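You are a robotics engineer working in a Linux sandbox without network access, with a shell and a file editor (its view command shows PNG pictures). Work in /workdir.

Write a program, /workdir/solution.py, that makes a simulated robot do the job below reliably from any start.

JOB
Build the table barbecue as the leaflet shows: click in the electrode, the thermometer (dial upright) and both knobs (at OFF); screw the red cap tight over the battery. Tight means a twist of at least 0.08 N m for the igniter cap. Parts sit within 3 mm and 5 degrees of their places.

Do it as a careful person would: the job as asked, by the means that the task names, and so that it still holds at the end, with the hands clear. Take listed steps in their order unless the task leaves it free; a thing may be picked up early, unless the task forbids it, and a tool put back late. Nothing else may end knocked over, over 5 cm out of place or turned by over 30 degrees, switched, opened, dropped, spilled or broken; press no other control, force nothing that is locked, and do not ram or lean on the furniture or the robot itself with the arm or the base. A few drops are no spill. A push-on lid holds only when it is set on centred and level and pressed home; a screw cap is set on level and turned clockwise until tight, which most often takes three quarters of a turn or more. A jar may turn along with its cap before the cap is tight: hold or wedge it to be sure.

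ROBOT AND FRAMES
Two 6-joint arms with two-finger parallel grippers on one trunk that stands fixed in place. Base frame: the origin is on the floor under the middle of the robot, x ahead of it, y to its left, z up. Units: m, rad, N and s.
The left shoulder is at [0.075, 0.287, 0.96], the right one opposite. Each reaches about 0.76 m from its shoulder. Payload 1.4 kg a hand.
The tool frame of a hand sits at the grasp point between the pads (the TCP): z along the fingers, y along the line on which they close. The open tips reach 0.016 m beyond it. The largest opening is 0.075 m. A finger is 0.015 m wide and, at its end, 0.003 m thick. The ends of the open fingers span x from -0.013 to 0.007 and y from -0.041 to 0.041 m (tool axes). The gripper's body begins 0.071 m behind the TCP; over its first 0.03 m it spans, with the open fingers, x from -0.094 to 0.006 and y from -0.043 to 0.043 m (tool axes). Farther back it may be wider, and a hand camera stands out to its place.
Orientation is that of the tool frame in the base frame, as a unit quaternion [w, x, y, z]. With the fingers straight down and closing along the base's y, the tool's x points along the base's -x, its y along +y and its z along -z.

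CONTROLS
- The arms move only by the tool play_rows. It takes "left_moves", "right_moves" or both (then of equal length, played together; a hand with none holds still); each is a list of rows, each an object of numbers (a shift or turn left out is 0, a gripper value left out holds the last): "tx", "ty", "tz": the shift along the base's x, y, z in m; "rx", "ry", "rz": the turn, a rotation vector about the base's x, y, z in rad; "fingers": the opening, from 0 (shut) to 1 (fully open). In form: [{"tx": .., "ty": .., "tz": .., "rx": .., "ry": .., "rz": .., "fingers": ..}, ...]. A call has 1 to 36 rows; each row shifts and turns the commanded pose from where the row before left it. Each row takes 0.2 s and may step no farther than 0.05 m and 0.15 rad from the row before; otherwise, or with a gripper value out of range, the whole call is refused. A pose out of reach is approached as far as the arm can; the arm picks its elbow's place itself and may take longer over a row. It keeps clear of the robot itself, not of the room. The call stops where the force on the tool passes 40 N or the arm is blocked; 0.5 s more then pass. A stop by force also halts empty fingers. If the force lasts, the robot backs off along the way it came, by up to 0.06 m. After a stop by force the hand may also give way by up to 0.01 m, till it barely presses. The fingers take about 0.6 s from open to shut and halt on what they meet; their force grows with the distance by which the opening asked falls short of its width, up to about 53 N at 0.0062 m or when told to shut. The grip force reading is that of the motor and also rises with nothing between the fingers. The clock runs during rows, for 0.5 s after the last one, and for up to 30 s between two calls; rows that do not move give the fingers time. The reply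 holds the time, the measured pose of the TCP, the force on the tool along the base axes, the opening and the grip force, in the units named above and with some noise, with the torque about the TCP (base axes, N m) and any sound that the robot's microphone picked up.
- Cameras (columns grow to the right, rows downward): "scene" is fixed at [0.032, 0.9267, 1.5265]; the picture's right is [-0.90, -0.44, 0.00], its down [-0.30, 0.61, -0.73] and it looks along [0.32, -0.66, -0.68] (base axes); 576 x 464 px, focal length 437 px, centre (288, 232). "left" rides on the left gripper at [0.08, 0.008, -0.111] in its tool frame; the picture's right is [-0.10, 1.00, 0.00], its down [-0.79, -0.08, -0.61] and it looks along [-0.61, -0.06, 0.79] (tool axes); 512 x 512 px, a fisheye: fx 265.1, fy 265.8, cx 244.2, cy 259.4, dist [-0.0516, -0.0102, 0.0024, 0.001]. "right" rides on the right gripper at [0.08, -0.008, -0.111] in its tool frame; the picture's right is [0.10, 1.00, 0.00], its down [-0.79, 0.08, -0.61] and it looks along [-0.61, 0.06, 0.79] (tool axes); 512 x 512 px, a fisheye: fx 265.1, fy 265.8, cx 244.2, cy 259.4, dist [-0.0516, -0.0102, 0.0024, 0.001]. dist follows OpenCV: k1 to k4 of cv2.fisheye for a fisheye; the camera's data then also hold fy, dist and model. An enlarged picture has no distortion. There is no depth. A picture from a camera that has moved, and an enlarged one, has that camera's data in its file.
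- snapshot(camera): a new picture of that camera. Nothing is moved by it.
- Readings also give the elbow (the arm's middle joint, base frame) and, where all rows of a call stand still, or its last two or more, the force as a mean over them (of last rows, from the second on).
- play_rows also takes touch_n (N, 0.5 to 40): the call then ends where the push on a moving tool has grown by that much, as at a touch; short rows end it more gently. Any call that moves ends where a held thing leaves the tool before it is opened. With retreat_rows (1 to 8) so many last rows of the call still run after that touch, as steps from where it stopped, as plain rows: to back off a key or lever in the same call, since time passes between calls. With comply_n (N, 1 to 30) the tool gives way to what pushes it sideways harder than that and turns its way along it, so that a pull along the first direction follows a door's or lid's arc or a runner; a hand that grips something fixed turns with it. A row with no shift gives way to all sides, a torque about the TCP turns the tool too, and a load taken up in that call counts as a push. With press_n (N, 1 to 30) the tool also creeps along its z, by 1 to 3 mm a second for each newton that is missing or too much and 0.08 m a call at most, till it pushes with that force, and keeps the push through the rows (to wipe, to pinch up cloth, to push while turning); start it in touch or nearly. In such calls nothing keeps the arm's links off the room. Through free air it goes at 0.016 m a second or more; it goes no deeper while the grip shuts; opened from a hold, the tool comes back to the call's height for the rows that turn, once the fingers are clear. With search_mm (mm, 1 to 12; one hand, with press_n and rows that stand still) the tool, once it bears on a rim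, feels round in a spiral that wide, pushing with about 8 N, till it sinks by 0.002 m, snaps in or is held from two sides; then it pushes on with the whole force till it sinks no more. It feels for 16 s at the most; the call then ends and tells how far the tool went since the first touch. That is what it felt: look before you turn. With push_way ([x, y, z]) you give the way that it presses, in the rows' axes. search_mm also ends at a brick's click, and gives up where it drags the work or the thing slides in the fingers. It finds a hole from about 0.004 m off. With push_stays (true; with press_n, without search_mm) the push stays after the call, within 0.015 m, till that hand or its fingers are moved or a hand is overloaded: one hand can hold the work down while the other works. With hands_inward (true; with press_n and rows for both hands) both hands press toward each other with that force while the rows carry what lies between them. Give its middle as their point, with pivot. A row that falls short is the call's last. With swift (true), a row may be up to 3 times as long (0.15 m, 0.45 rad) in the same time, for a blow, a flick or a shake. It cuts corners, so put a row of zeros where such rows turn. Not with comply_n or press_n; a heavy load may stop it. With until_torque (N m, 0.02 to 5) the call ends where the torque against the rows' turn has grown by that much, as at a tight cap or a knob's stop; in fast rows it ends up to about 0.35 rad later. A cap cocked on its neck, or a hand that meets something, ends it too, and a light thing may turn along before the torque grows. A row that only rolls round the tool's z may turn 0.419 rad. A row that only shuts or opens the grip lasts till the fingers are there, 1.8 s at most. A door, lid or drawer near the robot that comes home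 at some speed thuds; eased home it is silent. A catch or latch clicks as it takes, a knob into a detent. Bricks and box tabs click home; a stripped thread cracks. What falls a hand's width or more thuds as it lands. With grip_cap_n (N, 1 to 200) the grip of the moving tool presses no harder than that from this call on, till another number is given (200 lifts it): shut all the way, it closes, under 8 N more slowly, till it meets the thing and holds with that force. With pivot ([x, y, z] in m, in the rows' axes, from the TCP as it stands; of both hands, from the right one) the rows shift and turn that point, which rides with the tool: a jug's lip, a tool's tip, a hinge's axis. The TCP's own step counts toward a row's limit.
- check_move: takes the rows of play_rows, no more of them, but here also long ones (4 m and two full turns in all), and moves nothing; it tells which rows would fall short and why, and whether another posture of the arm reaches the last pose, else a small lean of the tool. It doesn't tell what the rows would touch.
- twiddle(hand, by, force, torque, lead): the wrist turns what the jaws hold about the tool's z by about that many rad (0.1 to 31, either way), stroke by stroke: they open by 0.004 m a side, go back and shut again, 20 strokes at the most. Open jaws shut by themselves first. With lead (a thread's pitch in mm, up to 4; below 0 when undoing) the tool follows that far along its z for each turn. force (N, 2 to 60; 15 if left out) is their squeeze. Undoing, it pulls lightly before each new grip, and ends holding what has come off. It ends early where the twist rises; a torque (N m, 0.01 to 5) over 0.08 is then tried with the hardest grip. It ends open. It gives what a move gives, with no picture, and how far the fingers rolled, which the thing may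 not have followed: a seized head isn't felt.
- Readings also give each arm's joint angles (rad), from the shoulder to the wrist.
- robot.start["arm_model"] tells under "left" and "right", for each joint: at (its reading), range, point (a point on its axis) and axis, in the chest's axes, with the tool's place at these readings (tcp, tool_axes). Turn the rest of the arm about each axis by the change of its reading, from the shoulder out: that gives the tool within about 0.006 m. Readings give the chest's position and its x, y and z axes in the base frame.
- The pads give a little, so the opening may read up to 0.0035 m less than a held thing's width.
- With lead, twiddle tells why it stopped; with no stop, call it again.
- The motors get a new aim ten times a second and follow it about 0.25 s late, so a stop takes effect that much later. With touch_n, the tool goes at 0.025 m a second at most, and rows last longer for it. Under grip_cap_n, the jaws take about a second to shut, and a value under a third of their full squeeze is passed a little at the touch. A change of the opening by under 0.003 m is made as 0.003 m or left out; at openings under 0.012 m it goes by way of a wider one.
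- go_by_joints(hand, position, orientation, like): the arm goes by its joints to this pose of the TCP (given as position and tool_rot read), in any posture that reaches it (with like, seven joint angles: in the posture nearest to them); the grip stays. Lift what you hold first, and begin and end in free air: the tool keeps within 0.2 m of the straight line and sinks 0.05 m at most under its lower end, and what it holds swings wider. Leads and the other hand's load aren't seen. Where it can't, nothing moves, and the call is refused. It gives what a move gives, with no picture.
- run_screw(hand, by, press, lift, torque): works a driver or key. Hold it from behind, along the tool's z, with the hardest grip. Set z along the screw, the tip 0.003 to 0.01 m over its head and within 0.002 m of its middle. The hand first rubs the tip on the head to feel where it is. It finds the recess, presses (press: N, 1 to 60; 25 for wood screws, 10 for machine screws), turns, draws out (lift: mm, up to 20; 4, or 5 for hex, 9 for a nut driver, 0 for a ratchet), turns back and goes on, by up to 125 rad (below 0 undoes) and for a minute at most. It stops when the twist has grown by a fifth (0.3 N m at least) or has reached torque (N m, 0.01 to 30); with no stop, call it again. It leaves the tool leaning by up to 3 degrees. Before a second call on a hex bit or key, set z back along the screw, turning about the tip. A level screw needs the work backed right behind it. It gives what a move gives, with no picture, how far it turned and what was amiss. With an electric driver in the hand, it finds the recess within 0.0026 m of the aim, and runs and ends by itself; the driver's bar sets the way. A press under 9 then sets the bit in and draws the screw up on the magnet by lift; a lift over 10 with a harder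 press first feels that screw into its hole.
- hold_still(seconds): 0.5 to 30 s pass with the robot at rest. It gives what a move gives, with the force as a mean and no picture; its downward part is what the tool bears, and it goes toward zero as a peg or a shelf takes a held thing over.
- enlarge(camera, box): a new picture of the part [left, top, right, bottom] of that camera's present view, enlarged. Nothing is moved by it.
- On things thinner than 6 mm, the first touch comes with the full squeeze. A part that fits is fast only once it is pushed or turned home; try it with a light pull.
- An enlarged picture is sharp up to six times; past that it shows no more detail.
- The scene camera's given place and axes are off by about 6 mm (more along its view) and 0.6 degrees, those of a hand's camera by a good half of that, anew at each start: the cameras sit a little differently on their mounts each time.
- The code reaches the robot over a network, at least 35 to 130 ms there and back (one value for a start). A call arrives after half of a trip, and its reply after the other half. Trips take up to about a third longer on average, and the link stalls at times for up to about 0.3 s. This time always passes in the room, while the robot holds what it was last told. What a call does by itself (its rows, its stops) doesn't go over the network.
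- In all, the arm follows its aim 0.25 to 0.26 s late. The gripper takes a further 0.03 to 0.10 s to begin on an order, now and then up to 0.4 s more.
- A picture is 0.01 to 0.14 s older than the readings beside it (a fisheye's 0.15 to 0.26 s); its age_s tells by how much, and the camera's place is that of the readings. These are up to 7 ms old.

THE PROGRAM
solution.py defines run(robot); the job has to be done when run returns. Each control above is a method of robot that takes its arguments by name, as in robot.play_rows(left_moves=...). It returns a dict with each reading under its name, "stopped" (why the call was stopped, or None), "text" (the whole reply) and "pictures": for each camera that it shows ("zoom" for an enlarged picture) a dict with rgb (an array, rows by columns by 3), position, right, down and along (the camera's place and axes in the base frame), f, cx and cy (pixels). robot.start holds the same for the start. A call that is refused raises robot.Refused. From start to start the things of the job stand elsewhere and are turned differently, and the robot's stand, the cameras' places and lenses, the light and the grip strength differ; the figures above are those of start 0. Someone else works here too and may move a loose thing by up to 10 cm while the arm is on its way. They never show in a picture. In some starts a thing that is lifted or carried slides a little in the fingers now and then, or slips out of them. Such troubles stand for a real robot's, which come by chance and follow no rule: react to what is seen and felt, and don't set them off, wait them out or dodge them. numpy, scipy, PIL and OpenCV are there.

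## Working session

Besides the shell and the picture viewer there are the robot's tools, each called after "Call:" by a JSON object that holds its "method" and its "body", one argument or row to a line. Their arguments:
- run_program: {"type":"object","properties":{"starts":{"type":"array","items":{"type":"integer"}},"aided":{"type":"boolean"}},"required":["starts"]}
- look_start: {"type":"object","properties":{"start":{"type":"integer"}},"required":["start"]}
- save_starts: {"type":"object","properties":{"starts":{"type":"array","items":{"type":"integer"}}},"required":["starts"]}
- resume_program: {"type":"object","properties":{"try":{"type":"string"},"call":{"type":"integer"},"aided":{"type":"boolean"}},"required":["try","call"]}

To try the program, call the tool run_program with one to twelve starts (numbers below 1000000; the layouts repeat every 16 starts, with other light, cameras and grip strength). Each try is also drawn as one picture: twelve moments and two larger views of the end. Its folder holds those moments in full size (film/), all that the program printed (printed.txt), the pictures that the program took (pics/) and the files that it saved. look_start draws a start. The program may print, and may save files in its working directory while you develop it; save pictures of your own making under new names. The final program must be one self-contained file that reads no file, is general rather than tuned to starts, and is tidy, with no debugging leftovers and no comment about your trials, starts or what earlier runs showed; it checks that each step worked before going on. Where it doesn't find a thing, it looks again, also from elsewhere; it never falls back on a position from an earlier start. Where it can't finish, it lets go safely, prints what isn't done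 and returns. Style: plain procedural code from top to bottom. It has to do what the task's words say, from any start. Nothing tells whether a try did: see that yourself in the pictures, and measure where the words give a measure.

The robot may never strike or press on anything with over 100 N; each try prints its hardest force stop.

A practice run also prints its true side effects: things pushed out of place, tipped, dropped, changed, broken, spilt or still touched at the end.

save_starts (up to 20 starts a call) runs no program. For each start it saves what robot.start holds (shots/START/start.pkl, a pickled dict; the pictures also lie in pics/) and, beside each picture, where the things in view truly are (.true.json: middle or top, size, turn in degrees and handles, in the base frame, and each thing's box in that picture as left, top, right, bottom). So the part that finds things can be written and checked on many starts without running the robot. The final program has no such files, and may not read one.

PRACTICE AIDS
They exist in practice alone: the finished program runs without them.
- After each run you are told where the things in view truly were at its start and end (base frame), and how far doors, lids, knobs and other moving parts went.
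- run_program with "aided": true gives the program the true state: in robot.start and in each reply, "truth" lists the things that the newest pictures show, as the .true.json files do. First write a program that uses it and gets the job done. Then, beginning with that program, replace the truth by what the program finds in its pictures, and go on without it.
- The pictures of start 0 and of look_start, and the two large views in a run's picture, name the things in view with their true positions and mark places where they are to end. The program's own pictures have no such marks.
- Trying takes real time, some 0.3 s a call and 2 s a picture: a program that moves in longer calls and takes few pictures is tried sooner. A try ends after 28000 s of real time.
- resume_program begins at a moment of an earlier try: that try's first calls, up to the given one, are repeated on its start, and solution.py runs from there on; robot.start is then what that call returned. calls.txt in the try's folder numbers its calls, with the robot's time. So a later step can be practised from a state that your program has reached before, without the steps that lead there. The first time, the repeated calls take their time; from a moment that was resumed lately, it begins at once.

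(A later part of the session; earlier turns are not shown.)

```bash
cd /workdir && cat src/h_sight.py && cat src/i_gone.py
```

```text
# ---------------------------------------------------------------- looking at things that are known

KNOCKED = doubt(7, 0, 0, 2)
GAZE = np.array([-0.17, 0, 0.985])
PLATE_MESH = solid([block(30, 0, 125, 430, 780, 840, "hand")])
LINK_MESH = solid([block(0, 0, 36, 36, -30, 290, "hand")])


def picture(hand, around=None):
    """A new picture of a hand's camera, enlarged about these points if any are given."""
    camera = hand + " camera"
    pixels = project(ARMS[hand]["lens"], carry(inverse(where(camera)), around if around is not None else np.zeros((1, 3))))
    middle, half = (pixels.max(0) + pixels.min(0)) / 2, max(np.ptp(pixels, axis=0).max() / 2 + 10, 45)
    if around is None or half > 150:
        lens = RIG["robot"].snapshot(camera=hand)["pictures"][hand]
    else:
        box = np.r_[np.clip(middle - half, 0, 472), np.clip(middle + half, 40, 512)]
        lens = RIG["robot"].enlarge(camera=hand, box=[int(v) for v in box])["pictures"]["zoom"] | {"box": box}
    return dict(lens, hand=hand, q=ARMS[hand]["q"], gap=ARMS[hand]["gap"])


def in_the_way(*apart):
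    """The meshes that may hide something, with their poses."""
    meshes = [(kind_of(name)["mesh"], where(name)) for name in things() if name not in apart] + [(PLATE_MESH, np.eye(4))]
    for hand in HANDS:
        q = true_joints(hand)
        joints, swing = arm_chain(hand, q)[0], rot_z(SIDE[hand] * q[0])
        meshes += [(hand_at(ARMS[hand]["gap"])["mesh"], where(hand)), (LINK_MESH, pose(swing @ rot_y(q[1]), joints[1])),
                   (LINK_MESH, pose(swing @ rot_y(q[1] + q[2]), joints[2]) @ shift(-0.06, 0, 0))]
    return meshes


def camera_on(name, lens):
    """The frame from which a thing is seen in a picture. For a long thing in the camera's own hand that is a little off
    the camera: the distance at which it seems to be is wrong by the same amount as long as the grip lasts."""
    return lens["hand"] + (" grip camera" if holder_of(name) == lens["hand"] and is_long(name) else " camera")


def outlook(name, lens):
    """Where a picture was taken from and what may hide a thing in it; for a picture that was kept, as it was then."""
    return lens.get("outlook") or (where(camera_on(name, lens)), in_the_way(name))


def mesh_error(name, camera):
    """A mesh that is a little too large or too small is seen at a wrong distance."""
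    share = 0.005 if camera.endswith("grip camera") else 0.012
    return np.c_[doubt(0.15, 0.15, 0.15, 0.15), np.r_[share * (middle_of(name) - where(camera)[:3, 3]), 0, 0, 0]]


def set_grip_camera(name, hand):
    offset = carry(inverse(where(hand + " camera")), middle_of(name))
    set_node(hand + " grip camera", hand + " camera", np.eye(4), np.r_[0.011 * offset, 0, 0, 0][:, None])


def sight(name, lens, T, spread, tries, enough=0.58):
    """Fits a thing to a picture, from this pose and then from others about it, without changing the belief."""
    (C, others), facts = outlook(name, lens), kind_of(name)

    def better(result):
        return result if result["score"] > best["score"] + 0.005 and result["count"] > 0.6 * first["count"] else best

    best = first = fit(lens, C, facts["mesh"], T, spread, others)
    if tries == 1 or first["count"] < 40:
        return best
    for step in np.random.default_rng(0).standard_normal((tries - 1, 6)) @ spread.T:
        if best["score"] < enough:
            best = better(fit(lens, C, facts["mesh"], nudge(T, step), spread * 0.7, others))
    for _ in range(3):
        before = best
        for echo in facts["echoes"]:
            best = better(fit(lens, C, facts["mesh"], best["T"] @ echo, spread * 0.3, others, 2))
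        if best is before:
            break
    return best


def wanderings(name, boldness, score):
    """The ways in which a thing may have moved unnoticed, each with the gain in score and the number of edge points
    that it takes to show it. A held thing swings between the pads, or slides up or down, more readily than it moves
    in any other way; the firebox stays where it is unless it is knocked."""
    wander = NODES[name]["wander"] * boldness
    if holder_of(name):
        slide = np.r_[4 * MM * where(holder_of(name))[2, :3] * (1, 0.2, 1), 0, 0, 0]
        count = 100 * is_long(name)
        return [(1.5 * wander[:, 4:5], 0.05, 50), (np.c_[slide, 0.4 * wander], 0.07, max(count, 50)), (wander, 0.13, count)]
    knocked = [(KNOCKED, 0.1, 150)] if name == "firebox" and score < 0.58 else []
    return [(wander, 0.06 if NODES[name]["seat"] is None else 0.1, 0)] + knocked


def sunk(name, T):
    """Whether a seated thing at this pose would reach down into what it sits on."""
    node = NODES[name]
    return node["seat"] is not None and carry(inverse(where(node["parent"]) @ node["seat"]) @ T,
                                              kind_of(name)["mesh"]["points"])[:, 2].min() < -1.8 * MM


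def observe(name, lens, boldness=1.0, tries=5, least=0.45):
    """Corrects the belief by a thing in a picture; None if too little of it is in view, else whether it was there.

    Only a clearly better fit shows that the thing has wandered; then what was known of its pose is given up."""
    camera, turn = camera_on(name, lens), both(where(NODES[name]["parent"])[:3, :3])
    known, error = spread_against(name, camera), mesh_error(name, camera)
    cov = known @ known.T + error @ error.T
    result = first = sight(name, lens, where(name), root_of(cov), 1)
    if first["count"] < 40:
        return None
    wandered, best = None, first["score"]
    for wander, gain, count in wanderings(name, boldness, best) if best < 0.66 or tries > 9 else ():
        wide = sight(name, lens, where(name), root_of(cov + turn @ wander @ wander.T @ turn.T), tries, 0.58 if tries < 10 else 1)
        step, shown = step_to(where(name), wide["T"]), min(wide["count"] / first["count"], 1)
        far = step @ wide["info"] @ np.linalg.solve(np.eye(6) + cov @ wide["info"], step) > 20
        merit = wide["score"] * (shown ** 0.4 if holder_of(name) else 1) - (gain if far else 0.01)
        if merit > best and shown > 0.6:
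            if not far or wide["count"] > count and (wide["score"] > first["score"] + 0.2 or not sunk(name, wide["T"])):
                result, wandered, best = wide, wander if far else None, merit
    if result["score"] < least * (0.8 if name == "hood" or holder_of(name) and NODES[name]["kind"] == "grate" else 1):
        return False
    if wandered is not None:
        loosen(name, wandered)
    take_fit(name, camera, result, error)
    return True


def share_in_view(name, lens, meshes=None):
    """How much of a thing is in the picture and not behind these meshes, or else behind anything."""
    back, dots = inverse(where(lens["hand"] + " camera")), kind_of(name)["shell"]["dots"]
    X = carry(back @ where(name), dots[::1 + len(dots) // 60])
    depth = first_hits(unit(X), [(mesh, back @ T) for mesh, T in meshes or in_the_way(name)])[0]
    return np.mean(in_picture(lens, project(lens, X)) & (X[:, 2] > 0) & (depth > norm(X) - 5 * MM))


def take_bearings(lens):
    """Corrects the belief by the firebox; where that is not seen in its place, the arm's calibration is doubted.

    Tells whether it was there, or None if too little of it shows."""
    hand, camera = lens["hand"], lens["hand"] + " camera"
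    share = share_in_view("firebox", lens) if things("firebox") else 0
    if share < 0.15:
        return None
    if calibrated(hand):
        seen = observe("firebox", lens)
        if seen or share < 0.35:
            return seen or None
    kept, places = BELIEF["cov"].copy(), ARMS[hand]["places"][ZEROS]
    BELIEF["cov"][places, places] += (0.3 * ZERO_ERROR) ** 2
    loosen(camera, doubt(1, 1, 0.2, 0.2))
    if observe("firebox", lens, tries=16, least=0.5):
        return True
    BELIEF["cov"] = kept
    return False if share > 0.35 else None


def calibrated(hand):
    return bool(norm(spread_against("table", hand + " camera")[3:5]).max() < DEG)


def corners_of(name):
    body = kind_of(name)["shell"]
    return carry(where(name), np.stack(np.meshgrid(*zip(body["low"], body["high"])), -1).reshape(-1, 3))


def find_own_fingers(hand, lens):
    camera = hand + " camera"
    result = fit(lens, where(camera), solid(finger_pieces(ARMS[hand]["gap"])), where(hand),
                 spread_against(hand, camera), [(solid(WRIST_PIECES[:2]), where(hand))], 5)
    if result["score"] > 0.45:
        take_fit(hand, camera, result, doubt(0.3, 0.3, 0.3, 0.3))
    return result["score"]


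def view_of(hand, point, turn=0.0, distances=(0.3, 0.26, 0.22, 0.34)):
    """A free pose of the tool from which its camera sees this point, as nearly from above as may be."""
    bodies = obstacles() + [(SLAB, raised(where("table"), 0.11))]
    heading = np.arctan2(*(point - arm_base(hand))[1::-1]) + turn
    for pitch, distance in itertools.product(np.arange(0, 1, 0.1), distances):
        R = pointing(heading, pitch)
        T = pose(R, point - R @ (ARMS[hand]["mount"][:3, 3] + distance * GAZE))
        q = joints_for(hand, T)
        if arm_room(hand, q) > 0.12 and clearance(arm_dots(hand, [q]), bodies, 0.04)[0] > 0.03:
            return T
    raise Trouble("no view of it")


# ---------------------------------------------------------------- finding what has fallen or was moved

ASIDES = np.array([(0, 0, 0), (0, 0.09, 0), (0, -0.09, 0), (-0.08, 0, 0), (0.05, 0.05, 0)])
BETWEEN_VIEWS = doubt(1, 1, 0.4, 0.4)
TIPPED = {"cup": (90, 180), "burner": (97, -97), "tent": (153.6,), "knob": (100, 180), "cap": (90, 180)}


def fallen_guesses(name, lens, area):
    """Likely poses of a thing that lies any way up over these points of the table, on it or on top of other things."""
    kind_name, news, places = name.split()[0], unexplained(lens), []
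    bodies = [(kind_of(thing)["shell"], where(thing)) for thing in things()]
    for height in (0, 0.03, 0.065, 0.1, 0.16):
        borne = clearance(area[:, None] + (height - 0.01) * UP, bodies, 1) < size_of(kind_name) / 3
        level = (area + height * UP)[borne | (height == 0)]
        if len(level):
            places += likely_poses(kind_name, lens, level, np.arange(0, 360, 10) * DEG, news)
    return [T for _, group in sorted(places, key=lambda place: -place[0])[:4] for T in group]


def sharpest(name, T, view):
    """Of the pictures from one place, the last that shows the whole thing, or else the first."""
    points = carry(T, kind_of(name)["mesh"]["points"])
    return next((lens for lens in view[::-1] if in_picture(lens, project(lens, carry(inverse(lens["outlook"][0]), points))).all()),
                view[0])


def resting_like(name, T):
    """The poses at rest on the table, right way up or not, of a thing that is seen about this pose."""
    facts, kind_name, poses = kind_of(name), NODES[name]["kind"], []
    length = np.cross(UP, T[:3, 2]) if is_round(kind_name) else T[:3, 1]
    for tilt in [tilt_of(rest) for rest in facts["rests"]] + list(np.radians(TIPPED.get(kind_name, ()))):
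        for half in (0, np.pi)[:1 + (kind_name in ("burner", "hood") or abs(np.sin(tilt)) > 0.1)]:
            S = spin(np.arctan2(-length[0], length[1]) + half) @ pose(rot_y(tilt))
            place = carry(inverse(where("table")), middle_of(name, T)) - middle_of(name, S)
            poses.append(where("table") @ shift(*place[:2], -carry(S, facts["mesh"]["points"])[:, 2].min()) @ S)
    return poses


def weigh_fallen(name, T, views, at_rest=False):
    """Fits a thing to pictures from several places in turn; its rank also counts how many edges it explains, and that
    it lies askew only where something props it."""
    ray = np.r_[0.06 * (middle_of(name, T) - views[0][0]["outlook"][0][:3, 3]), 0, 0, 0]
    spread = doubt(4, 0.7, 0.5, 5) if at_rest else doubt(2 + 12 * size_of(NODES[name]["kind"]), 2, 9, 5)
    spread = np.c_[lever(T[:3, 3] - middle_of(name, T)) @ spread, ray * (not at_rest)]
    cov, floor, readings = spread @ spread.T, BETWEEN_VIEWS @ BETWEEN_VIEWS.T, []
    for view in views * 2:
        result = sight(name, sharpest(name, T, view), T, root_of(cov + floor), 2, 0.62)
        if result["count"] > 20:
            gain = cov @ np.linalg.solve(np.eye(6) + result["info"] @ floor, result["info"])
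            T, cov = result["T"], np.linalg.solve(np.eye(6) + gain, cov) * 1.5
    for view in views:
        lens = sharpest(name, T, view)
        result = sight(name, lens, T, BETWEEN_VIEWS, 1)
        colour, _, shown = colour_match(name, lens, result["T"])
        readings.append((result["score"] + 0.4 * colour, np.log(1 + result["count"] / 100), shown + 1e-3))
    merits, edges, shown = np.array(readings).T
    dots = carry(T, np.vstack([kind_of(name)["mesh"]["points"], kind_of(name)["shell"]["dots"]]))
    prop = clearance(dots, [(kind_of(thing)["shell"], where(thing)) for thing in things() if thing != name], 0.1)
    gap = min(prop, dots[:, 2].min() - table_height())
    merit = np.average(merits, weights=shown) - 10 * max(-gap - 0.004, gap - 0.015, 0) - max(0.5 - shown.mean(), 0)
    merit -= 0.1 * (not at_rest and prop > 0.01)
    return dict(T=T, merit=merit, rank=merit + 0.3 * edges.mean() + (0.1 if at_rest else 0.03 * (prop < 4 * MM)))


def enter_fallen(name, T):
    """Enters a thing at the pose found, or at rest on the table if it is all but there."""
    T, facts = inverse(where("table")) @ T, kind_of(name)
    low = carry(T, facts["mesh"]["points"])[:, 2].min()
    rest = min(facts["rests"], key=lambda rest: abs(tilt_of(rest) - tilt_of(T)))
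    if low < 5 * MM and abs(tilt_of(rest) - tilt_of(T)) < np.interp(size_of(NODES[name]["kind"]), (0.04, 0.15), (0.15, 0.05)):
        FALLEN.discard(name)
        R = rot(unit(np.cross(UP, T[:3, 2])) * (tilt_of(rest) - tilt_of(T))) @ T[:3, :3]
        set_node(name, "table", pose(R, (T[0, 3], T[1, 3], rest[2, 3])), doubt(2, 0.3, 0.1, 3), wander=WANDERS.get(name, ON_TABLE))
    else:
        FALLEN.add(name)
        set_node(name, "table", raised(T, max(-low, 0)), doubt(1.5, 1.5, 3, 3), wander=ASKEW)


def find_fallen(name, point):
    """Looks for a thing that may lie any way up near this point, and settles its pose by pictures from three places."""
    kind_name, hand, views, pool = name.split()[0], HANDS[int(point[1] < -0.03)], [], []
    area = table_points()[norm(table_points() - point) < 0.17]
    for aside in ASIDES:
        if len(views) == 3 or len(views) == 2 and not pool:
            break
        try:
            travel(hand, view_of(hand, point + aside, distances=(0.26, 0.22, 0.3, 0.34)))
        except Trouble:
            continue
        lens = look_about(hand)
        note_table_tone(lens, table_points())
        guesses, view = fallen_guesses(name, lens, area), [dict(lens, outlook=outlook(name, lens))]
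        set_node(name, "table", np.eye(4), ASKEW, kind=kind_name, seat=None)
        results = sorted((weigh_fallen(name, T, [view]) for T in guesses), key=lambda result: -result["rank"])
        pool += [(result, view) for result in results[:6] if result["merit"] > 0.42]
        if pool:
            point = middle_of(name, max((result for result, _ in pool), key=lambda result: result["rank"])["T"])
            ball = point + (0.5 * size_of(kind_name) + 0.012) * np.vstack([np.eye(3), -np.eye(3)])
            view.append(dict(picture(hand, ball), outlook=view[0]["outlook"]))
        views.append(view)
        forget(name)
    if pool and len(views) > 1:
        NODES[name]["kind"] = kind_name
        best = max((weigh_fallen(name, result["T"], sorted(views, key=lambda view: view is not own)) for result, own in pool),
                   key=lambda result: result["rank"])
        best = max([best] + [weigh_fallen(name, T, views, True) for T in resting_like(name, best["T"])],
                   key=lambda result: result["rank"])
        REPORT_FALLEN(name, best, views, pool)
        enter_fallen(name, best["T"]) if best["merit"] > {"thermometer": 0.56, "tent": 0.7}.get(kind_name, 0.62) else forget(name)


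def search(wanted):
    """Looks for what has gone from its place: about that place first, then, if it is wanted now, all over the table."""
    RIG["surveyed"] = False
    for name in sorted(LOST, key=lambda name: name not in FALLEN):
        point = LOST[name]
        for turn, nearer in ((0, 0), (0.6, 0.05), (-0.6, -0.05)) * (name not in FALLEN):
            if name in missing():
                scan_from(HANDS[int(point[1] < -0.03)], point - (nearer, 0, 0), turn)
        if name in missing() and name.split()[0] in SEATS:
            find_fallen(name, point)
        del LOST[name]
    survey((0.2,), wanted)
    for _, x, y, _ in VIEWS:
        for name in set(missing()) & set(wanted) - {"firebox"}:
            find_fallen(name, carry(where("stand"), np.array([x, y, 0.03])))
    survey((-0.3, 0.7), wanted)
    RIG["surveyed"] = True
```

```bash
cd /workdir && cat src/i_find.py
```

```text
# ---------------------------------------------------------------- finding things by their colours

# how each paint differs from the table in lightness, two tints and busyness: the mean, then the spread
LOOKS = {"table": (0, 0, 0, -4.2, 0.22, 0.025, 0.035, 0.8), "green": (-0.4, -0.38, 0, -3.7, 0.35, 0.12, 0.08, 1),
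         "grey": (-0.35, -0.03, 0.1, -3.5, 0.35, 0.03, 0.04, 0.9), "steel": (0.05, 0.04, -0.05, -2.6, 0.38, 0.08, 0.16, 0.8),
         "brass": (-0.6, 0.45, -1.4, -2.6, 0.3, 0.15, 0.45, 0.8), "black": (-0.7, -0.03, 0.08, -2.3, 0.3, 0.08, 0.07, 0.8),
         "iron": (-0.55, 0, 0.03, -2.2, 0.3, 0.03, 0.035, 0.55), "shade": (-0.7, 0, 0.03, -2.2, 0.35, 0.03, 0.04, 0.6),
         "white": (0.25, 0.04, -0.04, -2.3, 0.2, 0.035, 0.06, 0.6),
         "red": (-0.4, 1.4, -0.75, -3, 0.35, 0.45, 0.3, 0.9), "blue": (-0.6, -0.3, 0.65, -2.2, 0.35, 0.22, 0.4, 0.6),
         "brown": (-0.55, 0.2, -0.38, -3.1, 0.25, 0.08, 0.13, 0.9), "wood": (-0.3, 0.34, -0.42, -3.4, 0.25, 0.08, 0.1, 0.8),
         "beech": (-0.25, 0.42, -0.8, -3.6, 0.35, 0.1, 0.18, 0.9), "hand": (-0.8, 0.03, 0, -4, 0.3, 0.04, 0.07, 0.7),
         "lime": (-0.3, -0.7, -0.25, -2.1, 0.35, 0.3, 0.2, 0.6), "paper": (0.2, 0.02, -0.05, -3, 0.3, 0.06, 0.08, 1),
         "glare": (0.15, 0.1, -0.08, -3, 0.2, 0.04, 0.1, 0.9)}
STOCK = {"firebox": 1, "hood": 1, "grate": 2, "tent": 3, "rack": 1, "burner": 2, "cup": 1, "thermometer": 1, "knob": 2,
         "cap": 1, "battery": 1, "electrode": 1}
MERITS = {"stand": 0.42, "firebox": 0.7, "hood": 0.75, "rack": 0.6, "cup": 0.55, "thermometer": 0.6}
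VIEWS = [("left", -0.26, 0, 0), ("left", -0.24, -0.03, -0.9), ("left", -0.38, -0.12, -0.4), ("left", -0.38, 0.28, 0),
         ("left", -0.19, 0.3, 0), ("right", -0.26, -0.05, 0.3), ("right", -0.38, -0.22, 0), ("right", -0.19, -0.27, 0),
         ("right", -0.38, -0.4, 0), ("right", -0.14, -0.4, 0)]
# the tone in which the marks of a round thing stand out, and dots (mm) where it is higher (1) or lower (-1) than about them
MARKS = {"knob": (0, [(x, y, 23.7, 1 if abs(x) < 2 else -1) for x in (-3, -1, 1, 3) for y in range(4, 13)]),
         "thermometer": (1, [(*rot_z(-2.4) @ (r, 0, 36), 1) for r in range(4, 14)]
                         + [(*rot_z(a) @ (15, 0, 36), -1) for a in np.linspace(0.82, 1.46, 10)])}
LOST = {}
LOSSES = []
FALLEN = set()
CELL = 0.003
TABLE_MESH = solid([block(-218, -10, 278, 490, -20, 0, "table")])
IN_RACK = 0.006
OVERHEAD = ((0.01, 0.01, 1), (0.7, 0, 1), (-0.7, 0, 1), (0, 0.7, 1), (0, -0.7, 1))
ON_TABLE = doubt(4, 1, 0.2, 3)
ASKEW = doubt(3, 3, 4, 4)
WANDERS = {"firebox": doubt(1.5, 0, 0, 0.7), "stand": doubt(1.5, 0, 0, 0.7), "thermometer": doubt(4, 2, 3, 3)}


def note_table_tone(lens, points):
    """Judges the tones of the bare table from these points of it, some of which may lie under things not yet found."""
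    camera = lens["hand"] + " camera"
    pixels = project(lens, carry(inverse(where(camera)), points))
    pixels = pixels[sample(in_the_open(lens).astype(np.uint8), pixels[None])[0] * in_picture(lens, pixels) > 0]
    if len(pixels) > 150:
        found = sample(picture_tones(lens), pixels[None, ::1 + len(pixels) // 500])[0]
        odds = likelihoods(found[None] - found[:, None], ("table", "grey", "green"))
        plain = found[norm(found[:, 1:] - found[np.log(odds.sum(0) + 10).sum(1).argmax(), 1:]) < 0.04]
        NODES[camera]["tone"] = np.r_[np.percentile(plain[:, 0], 65), np.median(plain[:, 1:], 0)]


def likelihoods(marks, paints):
    looks = np.array([LOOKS[name] for name in paints], np.float32).reshape(-1, 2, 4)[..., :marks.shape[-1]]
    return np.array([(1 + np.square((marks - mean) / spread).sum(-1) / 6) ** -5 / spread.prod() for mean, spread in looks])


def paint_odds(lens):
    """For each paint, how much each pixel speaks for it (up to 1) or against it (down to -1); browned steel may glare."""
    if "odds" not in lens:
        marks = picture_tones(lens) - NODES[lens["hand"] + " camera"]["tone"].astype(np.float32)
        if "box" not in lens:
            slope = np.hypot(*np.gradient(marks[..., 0]))
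            marks = np.dstack([marks, np.log(cv2.GaussianBlur(slope, (0, 0), 1.5) + 0.004)])
        likely = likelihoods(marks, [*PAINTS, "glare"])
        odds = np.clip(np.log(likely / (likely[:-1].mean(0) + 0.3 * likely[0])) / 2 + 0.3, -1, 1)
        odds[PAINT_NUMBER["steel"]] *= 0.4
        odds[PAINT_NUMBER["brown"]] = np.maximum(odds[PAINT_NUMBER["brown"]], np.minimum(odds[-1], 0.4))
        lens["odds"] = odds[:-1]
    return lens["odds"]


def in_the_open(lens, *apart):
    """Marks the pixels that no known thing covers."""
    height, width = lens["rgb"].shape[:2]
    covered = np.zeros((height, width), np.uint8)
    for mesh, T in in_the_way(*apart):
        corners = carry(inverse(where(lens["hand"] + " camera")) @ T, mesh["points"])[mesh["faces"]]
        rims = np.concatenate([np.linspace(corners[:, k], corners[:, (k + 1) % 4], 5, False, axis=1) for k in range(4)], 1)
        for rim in project(lens, rims[(corners[..., 2] > 0.005).all(1)]):
            cv2.fillPoly(covered, [np.clip(rim, -3000, 3000).astype(np.int32)], 1)
    pixels = np.stack(np.meshgrid(np.arange(width), np.arange(height)), -1)
    return in_picture(lens, pixels) & (cv2.dilate(covered, np.ones((7, 7), np.uint8)) == 0)


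def unexplained(lens):
    """The distance of what is known to be in each pixel, the odds of each paint beyond those of the paint that is
    known to be there, and where the known things have no edge. Nothing is sought in front of the floor."""
    C, (height, width) = where(lens["hand"] + " camera"), lens["rgb"].shape[:2]
    directions = rays(lens, np.stack(np.meshgrid(np.arange(1, width, 2), np.arange(1, height, 2)), -1))
    bodies = [(mesh, inverse(C) @ T) for mesh, T in in_the_way() + [(TABLE_MESH, where("stand"))]]
    hits = [first_hits(rows.reshape(-1, 3), bodies)[:3] for rows in np.array_split(directions, 16)]
    depth, paint, normal = (np.concatenate(parts).reshape(*directions.shape[:2], -1) for parts in zip(*hits))
    marks = np.dstack([normal, paint, np.log(depth) * 10]).astype(np.float32)
    edges = (cv2.dilate(marks, np.ones((5, 5))) - cv2.erode(marks, np.ones((5, 5)))).max(2) > 0.8
    depth, paint, plain = (v.repeat(2, 0).repeat(2, 1) for v in (depth[..., 0], paint[..., 0], ~edges))
    odds = paint_odds(lens)
    odds = np.maximum(odds - np.take_along_axis(odds, paint[None], 0).clip(0), -1)
    return depth.astype(np.float32), np.where(depth < 2, odds, odds.clip(max=0)), plain & (depth < 2)


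def size_of(kind_name):
    return norm(np.ptp(KINDS[kind_name]["mesh"]["points"], axis=0))


def is_round(kind_name):
    return KINDS[kind_name]["turns"] == ROUND or kind_name == "knob"


@functools.cache
def poses_on_table(kind_name, fallen):
    """The thermometer may also stand on its stem, on the table or in the rack; what has fallen may lie any way up."""
    facts = KINDS[kind_name]
    if not fallen:
        return list(facts["rests"]) + [np.eye(4), shift(0, 0, IN_RACK)] * (kind_name == "thermometer")
    rolls = range(0 if is_round(kind_name) or facts["turns"] == 2 else -150, 181, 30)
    turns = [rot_x(pitch * DEG) @ rot_y(roll * DEG) for roll in rolls for pitch in (0, -25, 25, -50, 50)
             if not (is_round(kind_name) and pitch or kind_name in ("grate", "hood") and abs(roll) > 60)]
    spans = [facts["mesh"]["points"] @ R.T for R in turns]
    return [pose(R, -span.min(0) - np.ptp(span, axis=0) * (0.5, 0.5, 0)) for R, span in zip(turns, spans)]


@functools.cache
def surface_dots(kind_name, fallen, rest, eyes):
    """Dots with their paints on what shows of a thing from these places; dots with their directions on its edges."""
    mesh, T = KINDS[kind_name]["mesh"], poses_on_table(kind_name, fallen)[rest]
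    points = carry(T, mesh["points"])
    pick, dots, paints = np.random.default_rng(0), [], []
    for eye in np.array(eyes):
        directions = unit(pick.uniform(points.min(0), points.max(0), (600 // len(eyes), 3)) - eye)
        depth, paint, _, body = first_hits(directions, [(mesh, shift(*-eye) @ T)])
        dots.append((eye + directions * depth[:, None])[body == 0])
        paints.append(paint[body == 0])
    dots, paints = np.vstack(dots), np.concatenate(paints)
    count = int(np.clip(np.ptp(points, axis=0).max() * 1000, 40, 70 if fallen else 120))
    some = pick.permutation(len(dots))[:count]
    above = pose(rot_x(np.pi), eyes[0])
    edges = edge_points(dict(f=2000, cx=9000, cy=9000, rgb=np.empty((18000, 18000, 0))), mesh, inverse(above) @ T, [], 2)
    few = slice(0, None, 1 + len(edges["P"]) // count)
    return dots[some], paints[some], carry(above, edges["P"][few]), -np.arctan2(*edges["across"][few].T[::-1])


def likely_poses(kind_name, lens, area, yaws, news=None):
    """For the three places among these level points that look most like a kind of thing, how much they do so and its
    likeliest poses there. What has fallen is sought among the known things, by the news in the picture."""
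    facts, C, fallen = KINDS[kind_name], where(lens["hand"] + " camera"), news is not None
    size = size_of(kind_name)
    cell = max(CELL, size / (40 if fallen else 70))
    rim = 2 + int(norm(carry(np.array(poses_on_table(kind_name, fallen)), facts["mesh"]["points"])[..., :2]).max() / cell)
    xs, ys = (np.arange(area[:, k].min() - rim * cell, area[:, k].max() + (rim + 1) * cell, cell) for k in (0, 1))
    plane = np.stack(np.meshgrid(xs, ys, area[:1, 2], indexing="ij"), -1)[:, :, 0]
    if fallen:
        depth, odds, plain = news
    else:
        bare = in_the_open(lens, {"firebox": "stand", "hood": "stand", "thermometer": "rack"}.get(kind_name))
        if kind_name == "stand":
            bare &= cv2.blur(paint_odds(lens)[PAINT_NUMBER["green"]], (21, 21)) < 0.3
        depth, odds, plain = bare * np.float32(9), paint_odds(lens), np.ones_like(bare)
    down, right = np.gradient(picture_tones(lens), axis=(0, 1)) * plain[..., None]
    slopes = cv2.GaussianBlur(np.dstack([(right * right).sum(2), (right * down).sum(2), (down * down).sum(2)]), (0, 0),
                              0.5 * cell * lens["f"] / norm(C[:3, 3] - area.mean(0)))

    @functools.cache
    def level_view(level):
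        """Where a level of the space over the table is in the picture, whether it shows, and how its edges run."""
        X = carry(inverse(C), plane + 2 * cell * level * UP)
        pixels = project(lens, X)
        shows = in_picture(lens, pixels) & (sample(depth, pixels) > (norm(X) - 0.02 if fallen else 4.5))
        shows &= within_table(plane) > -0.02 if things("stand") else True
        x, y = map(unit, np.gradient(pixels, axis=(0, 1)))
        M = sample(slopes, pixels)[..., [[0, 1], [1, 2]]]
        xx, xy, yy = (np.einsum("...i,...ij,...j", a, M, b) for a, b in ((x, x), (x, y), (y, y)))
        return pixels, shows.astype(np.float32), (shows * (xx - yy + 2j * xy) / (xx + yy + 0.0004)).astype(np.complex64)

    @functools.cache
    def layer(level, paint):
        return sample(odds[paint], level_view(level)[0]) * level_view(level)[1]

    def mean_over(dots, yaw, values):
        cells = np.rint(dots @ rot_z(yaw).T / (cell, cell, 2 * cell)).astype(int) + (rim, rim, 0)
        return sum(values(n, k, np.s_[i:i + len(xs) - 2 * rim, j:j + len(ys) - 2 * rim])
                   for n, (i, j, k) in enumerate(cells.tolist())) / len(dots)

    eyes = (tuple(C[:3, 3] - area.mean(0)),) if kind_name == "stand" else OVERHEAD
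    poses, maps = [], []
    for rest, T in enumerate(poses_on_table(kind_name, fallen)):
        dots, paints, edges, across = surface_dots(kind_name, fallen, rest, eyes)
        repeats = (ROUND if is_round(kind_name) else facts["turns"]) if abs(T[2, 2]) > 0.99 else 1
        for yaw in yaws[:len(yaws) // repeats]:
            twice = np.exp(-2j * (across + yaw)).astype(np.complex64)
            colour = mean_over(dots, yaw, lambda n, k, part: layer(k, paints[n])[part])
            lines = mean_over(edges, yaw, lambda n, k, part: level_view(k)[2][part] * twice[n]).real
            shown = mean_over(dots[::4], yaw, lambda n, k, part: level_view(k)[1][part])
            poses.append(spin(yaw) @ T)
            maps.append((colour + lines) / (1 + np.maximum(shown, 0.5) * 3) * 2)
    maps, poses, plane, found = np.array(maps), np.array(poses), plane[rim:-rim, rim:-rim], []
    maps[:, cKDTree(area).query(plane)[0] > 0.015] = -1
    for _ in range(3):
        top = maps.max()
        near = norm(plane - plane[np.unravel_index(maps.argmax(), maps.shape)[1:]]) < max(0.025, size / 3)
        local, group = maps[:, near], []
        while len(group) < 5 and local.max() > max(0.4 * top, 0.15):
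            k, place = np.unravel_index(local.argmax(), local.shape)
            group.append(shift(*plane[near][place]) @ poses[k])
            local[(poses[:, :3, :3] * poses[k, :3, :3]).sum((1, 2)) > 1 + 2 * np.cos(0.6)] = -1
        found += [(top, group)] * bool(group)
        maps[:, near] = -1
    return found


def colour_match(name, lens, T):
    """How well a thing at this pose suits the picture's colours, how bare the table is about it, and what share shows."""
    C, others = outlook(name, lens)
    back, mesh = inverse(C), kind_of(name)["mesh"]
    outline = project(lens, carry(back @ T, mesh["points"]))
    margin = 0.009 * lens["f"] / norm((back @ T)[:3, 3])
    pixels = np.stack(np.meshgrid(*np.linspace(outline.min(0) - margin, outline.max(0) + margin, 60).T), -1).reshape(-1, 2)
    directions = rays(lens, pixels)
    depth, paint, _, body = first_hits(directions, [(mesh, back @ T)])
    shows = in_picture(lens, pixels)
    shows &= first_hits(directions, [(m, back @ S) for m, S in others])[0] > depth - 2 * MM
    own = shows & (body == 0)
    if own.sum() < 20:
        return -1.0, -1.0, 0.0
    away = cKDTree(pixels[body == 0]).query(pixels)[0]
    ring = shows & (away > 0.4 * margin) & (away < margin)
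    column, row = pixels[shows].astype(int).T
    odds = np.zeros(len(pixels))
    odds[shows] = paint_odds(lens)[paint[shows], row, column]
    return (np.average(odds[own], weights=np.bincount(paint[own])[paint[own]] ** -0.6), odds[ring].sum() / (ring.sum() + 10),
            own.sum() / (body == 0).sum())


def turn_to_marks(name, lens, T):
    """The turn about its axis that brings a round thing to where its marks are seen; None if they do not show."""
    tone, dots = MARKS[NODES[name]["kind"]]
    dots, signs = np.array(dots)[:, :3] * MM, np.array(dots)[:, 3]
    T = inverse(where(lens["hand"] + " camera")) @ T
    eye = carry(inverse(T), np.zeros(3)) - dots.mean(0)
    turns = np.array([spin(a) for a in np.arange(360) * DEG])
    blurred = cv2.GaussianBlur(picture_tones(lens)[..., tone], (0, 0), 0.4 * MM * lens["f"] / norm(eye))
    match = sample(blurred, project(lens, carry(T @ turns, dots))) @ signs / len(signs)
    REPORT_MARKS(name, lens, unit(eye)[2], match)
    return turns[match.argmax()] if unit(eye)[2] > 0.2 and match.max() - np.median(match) > 0.08 else None


def weigh_pose(name, kind_name, lens, guess, T):
    """Enters a thing on the table at a guessed pose, on trial, and fits it to the picture from T; the merit tells how
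    much it looks like it."""
    camera = lens["hand"] + " camera"
    leaning = 3.0 if kind_name == "thermometer" else 0.05
    set_node(name, "table", inverse(where("table")) @ guess, doubt(40, 0.3 + leaning / 4, leaning, 30), kind=kind_name,
             wander=WANDERS.get(kind_name, ON_TABLE), seat=None)
    slant = np.diag([0, 0, 1, 1, 1, 0]) @ lever(T[:3, 3] - where("table")[:3, 3]) @ spread_against("table", camera)
    spread = np.c_[slant, doubt(2 + 12 * size_of(kind_name), 0.5 + leaning / 4, leaning, 4), mesh_error(name, camera)]
    spread = root_of(spread @ spread.T)
    result = sight(name, lens, T, spread, 12 if norm(slant[3]) > DEG else 3, 0.62)
    turn = turn_to_marks(name, lens, result["T"]) if kind_name in MARKS and "box" in lens else None
    if turn is not None:
        T = result["T"] @ turn
        NODES[name]["T"] = NODES[name]["T"] @ turn
        result = sight(name, lens, T, 0.5 * spread + np.outer(np.r_[0, 0, 0, T[:3, 2]], np.r_[0, 0, 0, T[:3, 2]]) * 2 * DEG, 1)
    colour, bare, shown = colour_match(name, lens, result["T"])
    return dict(result, colour=colour, bare=bare, shown=shown, guess=guess, entered=NODES[name]["T"],
                merit=(result["score"] + 0.4 * colour + 0.3 * min(bare, 0))
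                * (shown > np.interp(size_of(kind_name), (0.15, 0.25), (0.8, 0.55))))


def forget(name):
    NODES[name].pop("kind", None)
    NODES[name]["parent"] = "table"


def times_lost(name):
    return sum(thing == name for thing, _ in LOSSES)


def lose(name, fallen=False):
    """Gives up what was known of a thing, but for the place about which to look for it. What is lost again and again
    may lie any way up."""
    LOST[name] = middle_of(name) * (1, 1, 0) + (table_height() + 0.02) * UP
    LOSSES.append((name, LOST[name]))
    if fallen or times_lost(name) > 1 and name != "rack":
        FALLEN.add(name)
    forget(name)


def forget_overlaps(name):
    """A cup or a thermometer that seems to reach into a thing that has just been found was a glint on it."""
    for faint in {"cup", "thermometer"} & set(things()) - {name} if name != "rack" else ():
        dots = carry(where(faint), kind_of(faint)["shell"]["dots"])
        if NODES[faint]["parent"] == "table" and clearance(dots, [(kind_of(name)["shell"], where(name))]) < -4 * MM:
            forget(faint)


def find_one(name, kind_name, lens, places):
    """Enters a thing at the first of these places where it bears a closer look."""
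    camera = lens["hand"] + " camera"
    for guesses in places:
        results = sorted((weigh_pose(name, kind_name, lens, T, T) for T in guesses), key=lambda result: -result["merit"])
        best = results[0]
        REPORT(name, lens, best)
        if best["merit"] > 0.48 and kind_name not in ("stand", "firebox", "hood"):
            view = picture(lens["hand"], carry(best["T"], kind_of(name)["mesh"]["points"]))
            best = max((weigh_pose(name, kind_name, view, result["guess"], result["T"]) for result in results
                        if result["merit"] > best["merit"] - 0.3), key=lambda result: result["merit"])
            REPORT(name, view, best)
        if best["merit"] > MERITS.get(kind_name, 0.65) and best["score"] > np.interp(best["colour"], (0.3, 0.5), (0.48, 0.4)):
            NODES[name]["T"] = best["entered"]
            take_fit(name, camera, best, mesh_error(name, camera))
            forget_overlaps(name)
            return True
        forget(name)
    return False


def find_in(lens, kind_name, area, yaws=np.arange(0, 360, 10) * DEG):
    """Enters the things of one kind that are missing and show in this picture."""
    for name in names_of(kind_name):
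        if name not in things():
            places = [group for _, group in likely_poses(kind_name, lens, area, yaws)]
            if kind_name == "thermometer" and things("rack") and share_in_view("rack", lens) > 0.3:
                places.insert(0, [where("rack") @ shift(0, y, IN_RACK) for y in (-0.03, 0.03)])
            if not find_one(name, kind_name, lens, places):
                return


def names_of(kind_name):
    count = STOCK.get(kind_name, 1)
    return [kind_name] if count == 1 else [f"{kind_name} {k + 1}" for k in range(count)]


def missing():
    return [name for kind_name in STOCK for name in names_of(kind_name) if name not in things()]


def table_points():
    grid = np.stack(np.meshgrid(*np.linspace(TABLETOP[0, :2], TABLETOP[-1, :2], 80).T, [0]), -1).reshape(-1, 3)
    return carry(where("stand"), grid)


def find_stand():
    """The leaflet's stand marks the table's place, and with it the wall's and the cupboard's."""
    ahead = np.stack(np.meshgrid(np.linspace(0.25, 1, 75), np.linspace(-0.3, 0.7, 50), [table_height()]), -1).reshape(-1, 3)
    for hand in HANDS[::-1]:
        travel(hand, PARKED[hand], False)
        lens = dict(RIG["robot"].snapshot(camera="scene")["pictures"]["scene"], hand="scene")
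        set_node("scene camera", None, camera_pose(lens), doubt(7, 7, 0.6, 0.6))
        note_table_tone(lens, ahead[ahead[:, 0] < 0.6])
        if "tone" in NODES["scene camera"]:
            find_in(lens, "stand", ahead[ahead[:, 0] > 0.45], np.arange(-15, 16, 5) * DEG)
        if things("stand"):
            return loosen("stand", doubt(12, 0, 0, 0.5))
    raise Trouble("the table is not to be seen")


def table_in_view(hand):
    points = table_points()
    return points[unit(points - where(hand + " camera")[:3, 3]) @ where(hand)[:3, :3] @ GAZE > 0.72]


def find_firebox_anew(lens):
    """What is known of the firebox is given up only if it is clearly seen elsewhere."""
    node, cov = dict(NODES["firebox"]), BELIEF["cov"].copy()
    forget("firebox")
    find_in(lens, "firebox", table_in_view(lens["hand"]))
    if not things("firebox"):
        NODES["firebox"], BELIEF["cov"] = node, cov


def check_places(lens, *apart):
    """A loose thing that should be in plain view but is not in its place is lost."""
    hand = lens["hand"]
    for name in things(*STOCK) * calibrated(hand):
        offset = carry(inverse(where(hand + " camera")), middle_of(name))
        if NODES[name]["parent"] != "table" or name in apart or times_lost(name) > 2:
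            continue
        if norm(offset) > 0.36 or unit(offset)[2] < 0.68:
            continue
        if share_in_view(name, lens) > 0.6 and observe(name, lens, tries=3) is False and not look_closely(name, hand):
            lose(name)


def look_about(hand):
    """Takes a wide picture and checks what is known against it."""
    lens = picture(hand)
    if take_bearings(lens) is False and calibrated(hand):
        find_firebox_anew(lens)
    check_places(lens, "firebox")
    if calibrated(hand):
        observe("stand", lens, least=0.55)
    return lens


def scan(hand):
    """Looks about and searches the middle of the picture for what is missing."""
    lens, camera = look_about(hand), hand + " camera"
    if not load_of(hand):
        find_own_fingers(hand, lens)
    note_table_tone(lens, table_points())
    for kind_name in STOCK:
        points = table_in_view(hand)
        if len(points) and "tone" in NODES[camera] and (kind_name == "firebox" or calibrated(hand)):
            find_in(lens, kind_name, points)


def scan_from(hand, point, turn):
    try:
        travel(hand, view_of(hand, point, turn))
    except Trouble:
        return
    scan(hand)


def survey(rounds, wanted):
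    """Looks over the table from a set of places, turned anew in each round, till the things wanted are found."""
    for extra in rounds:
        for hand, x, y, turn in VIEWS:
            if extra and not set(missing()) & set(wanted):
                return
            scan_from(hand, carry(where("stand"), np.array([x - extra / 20, y, 0.03])), turn + extra)
```

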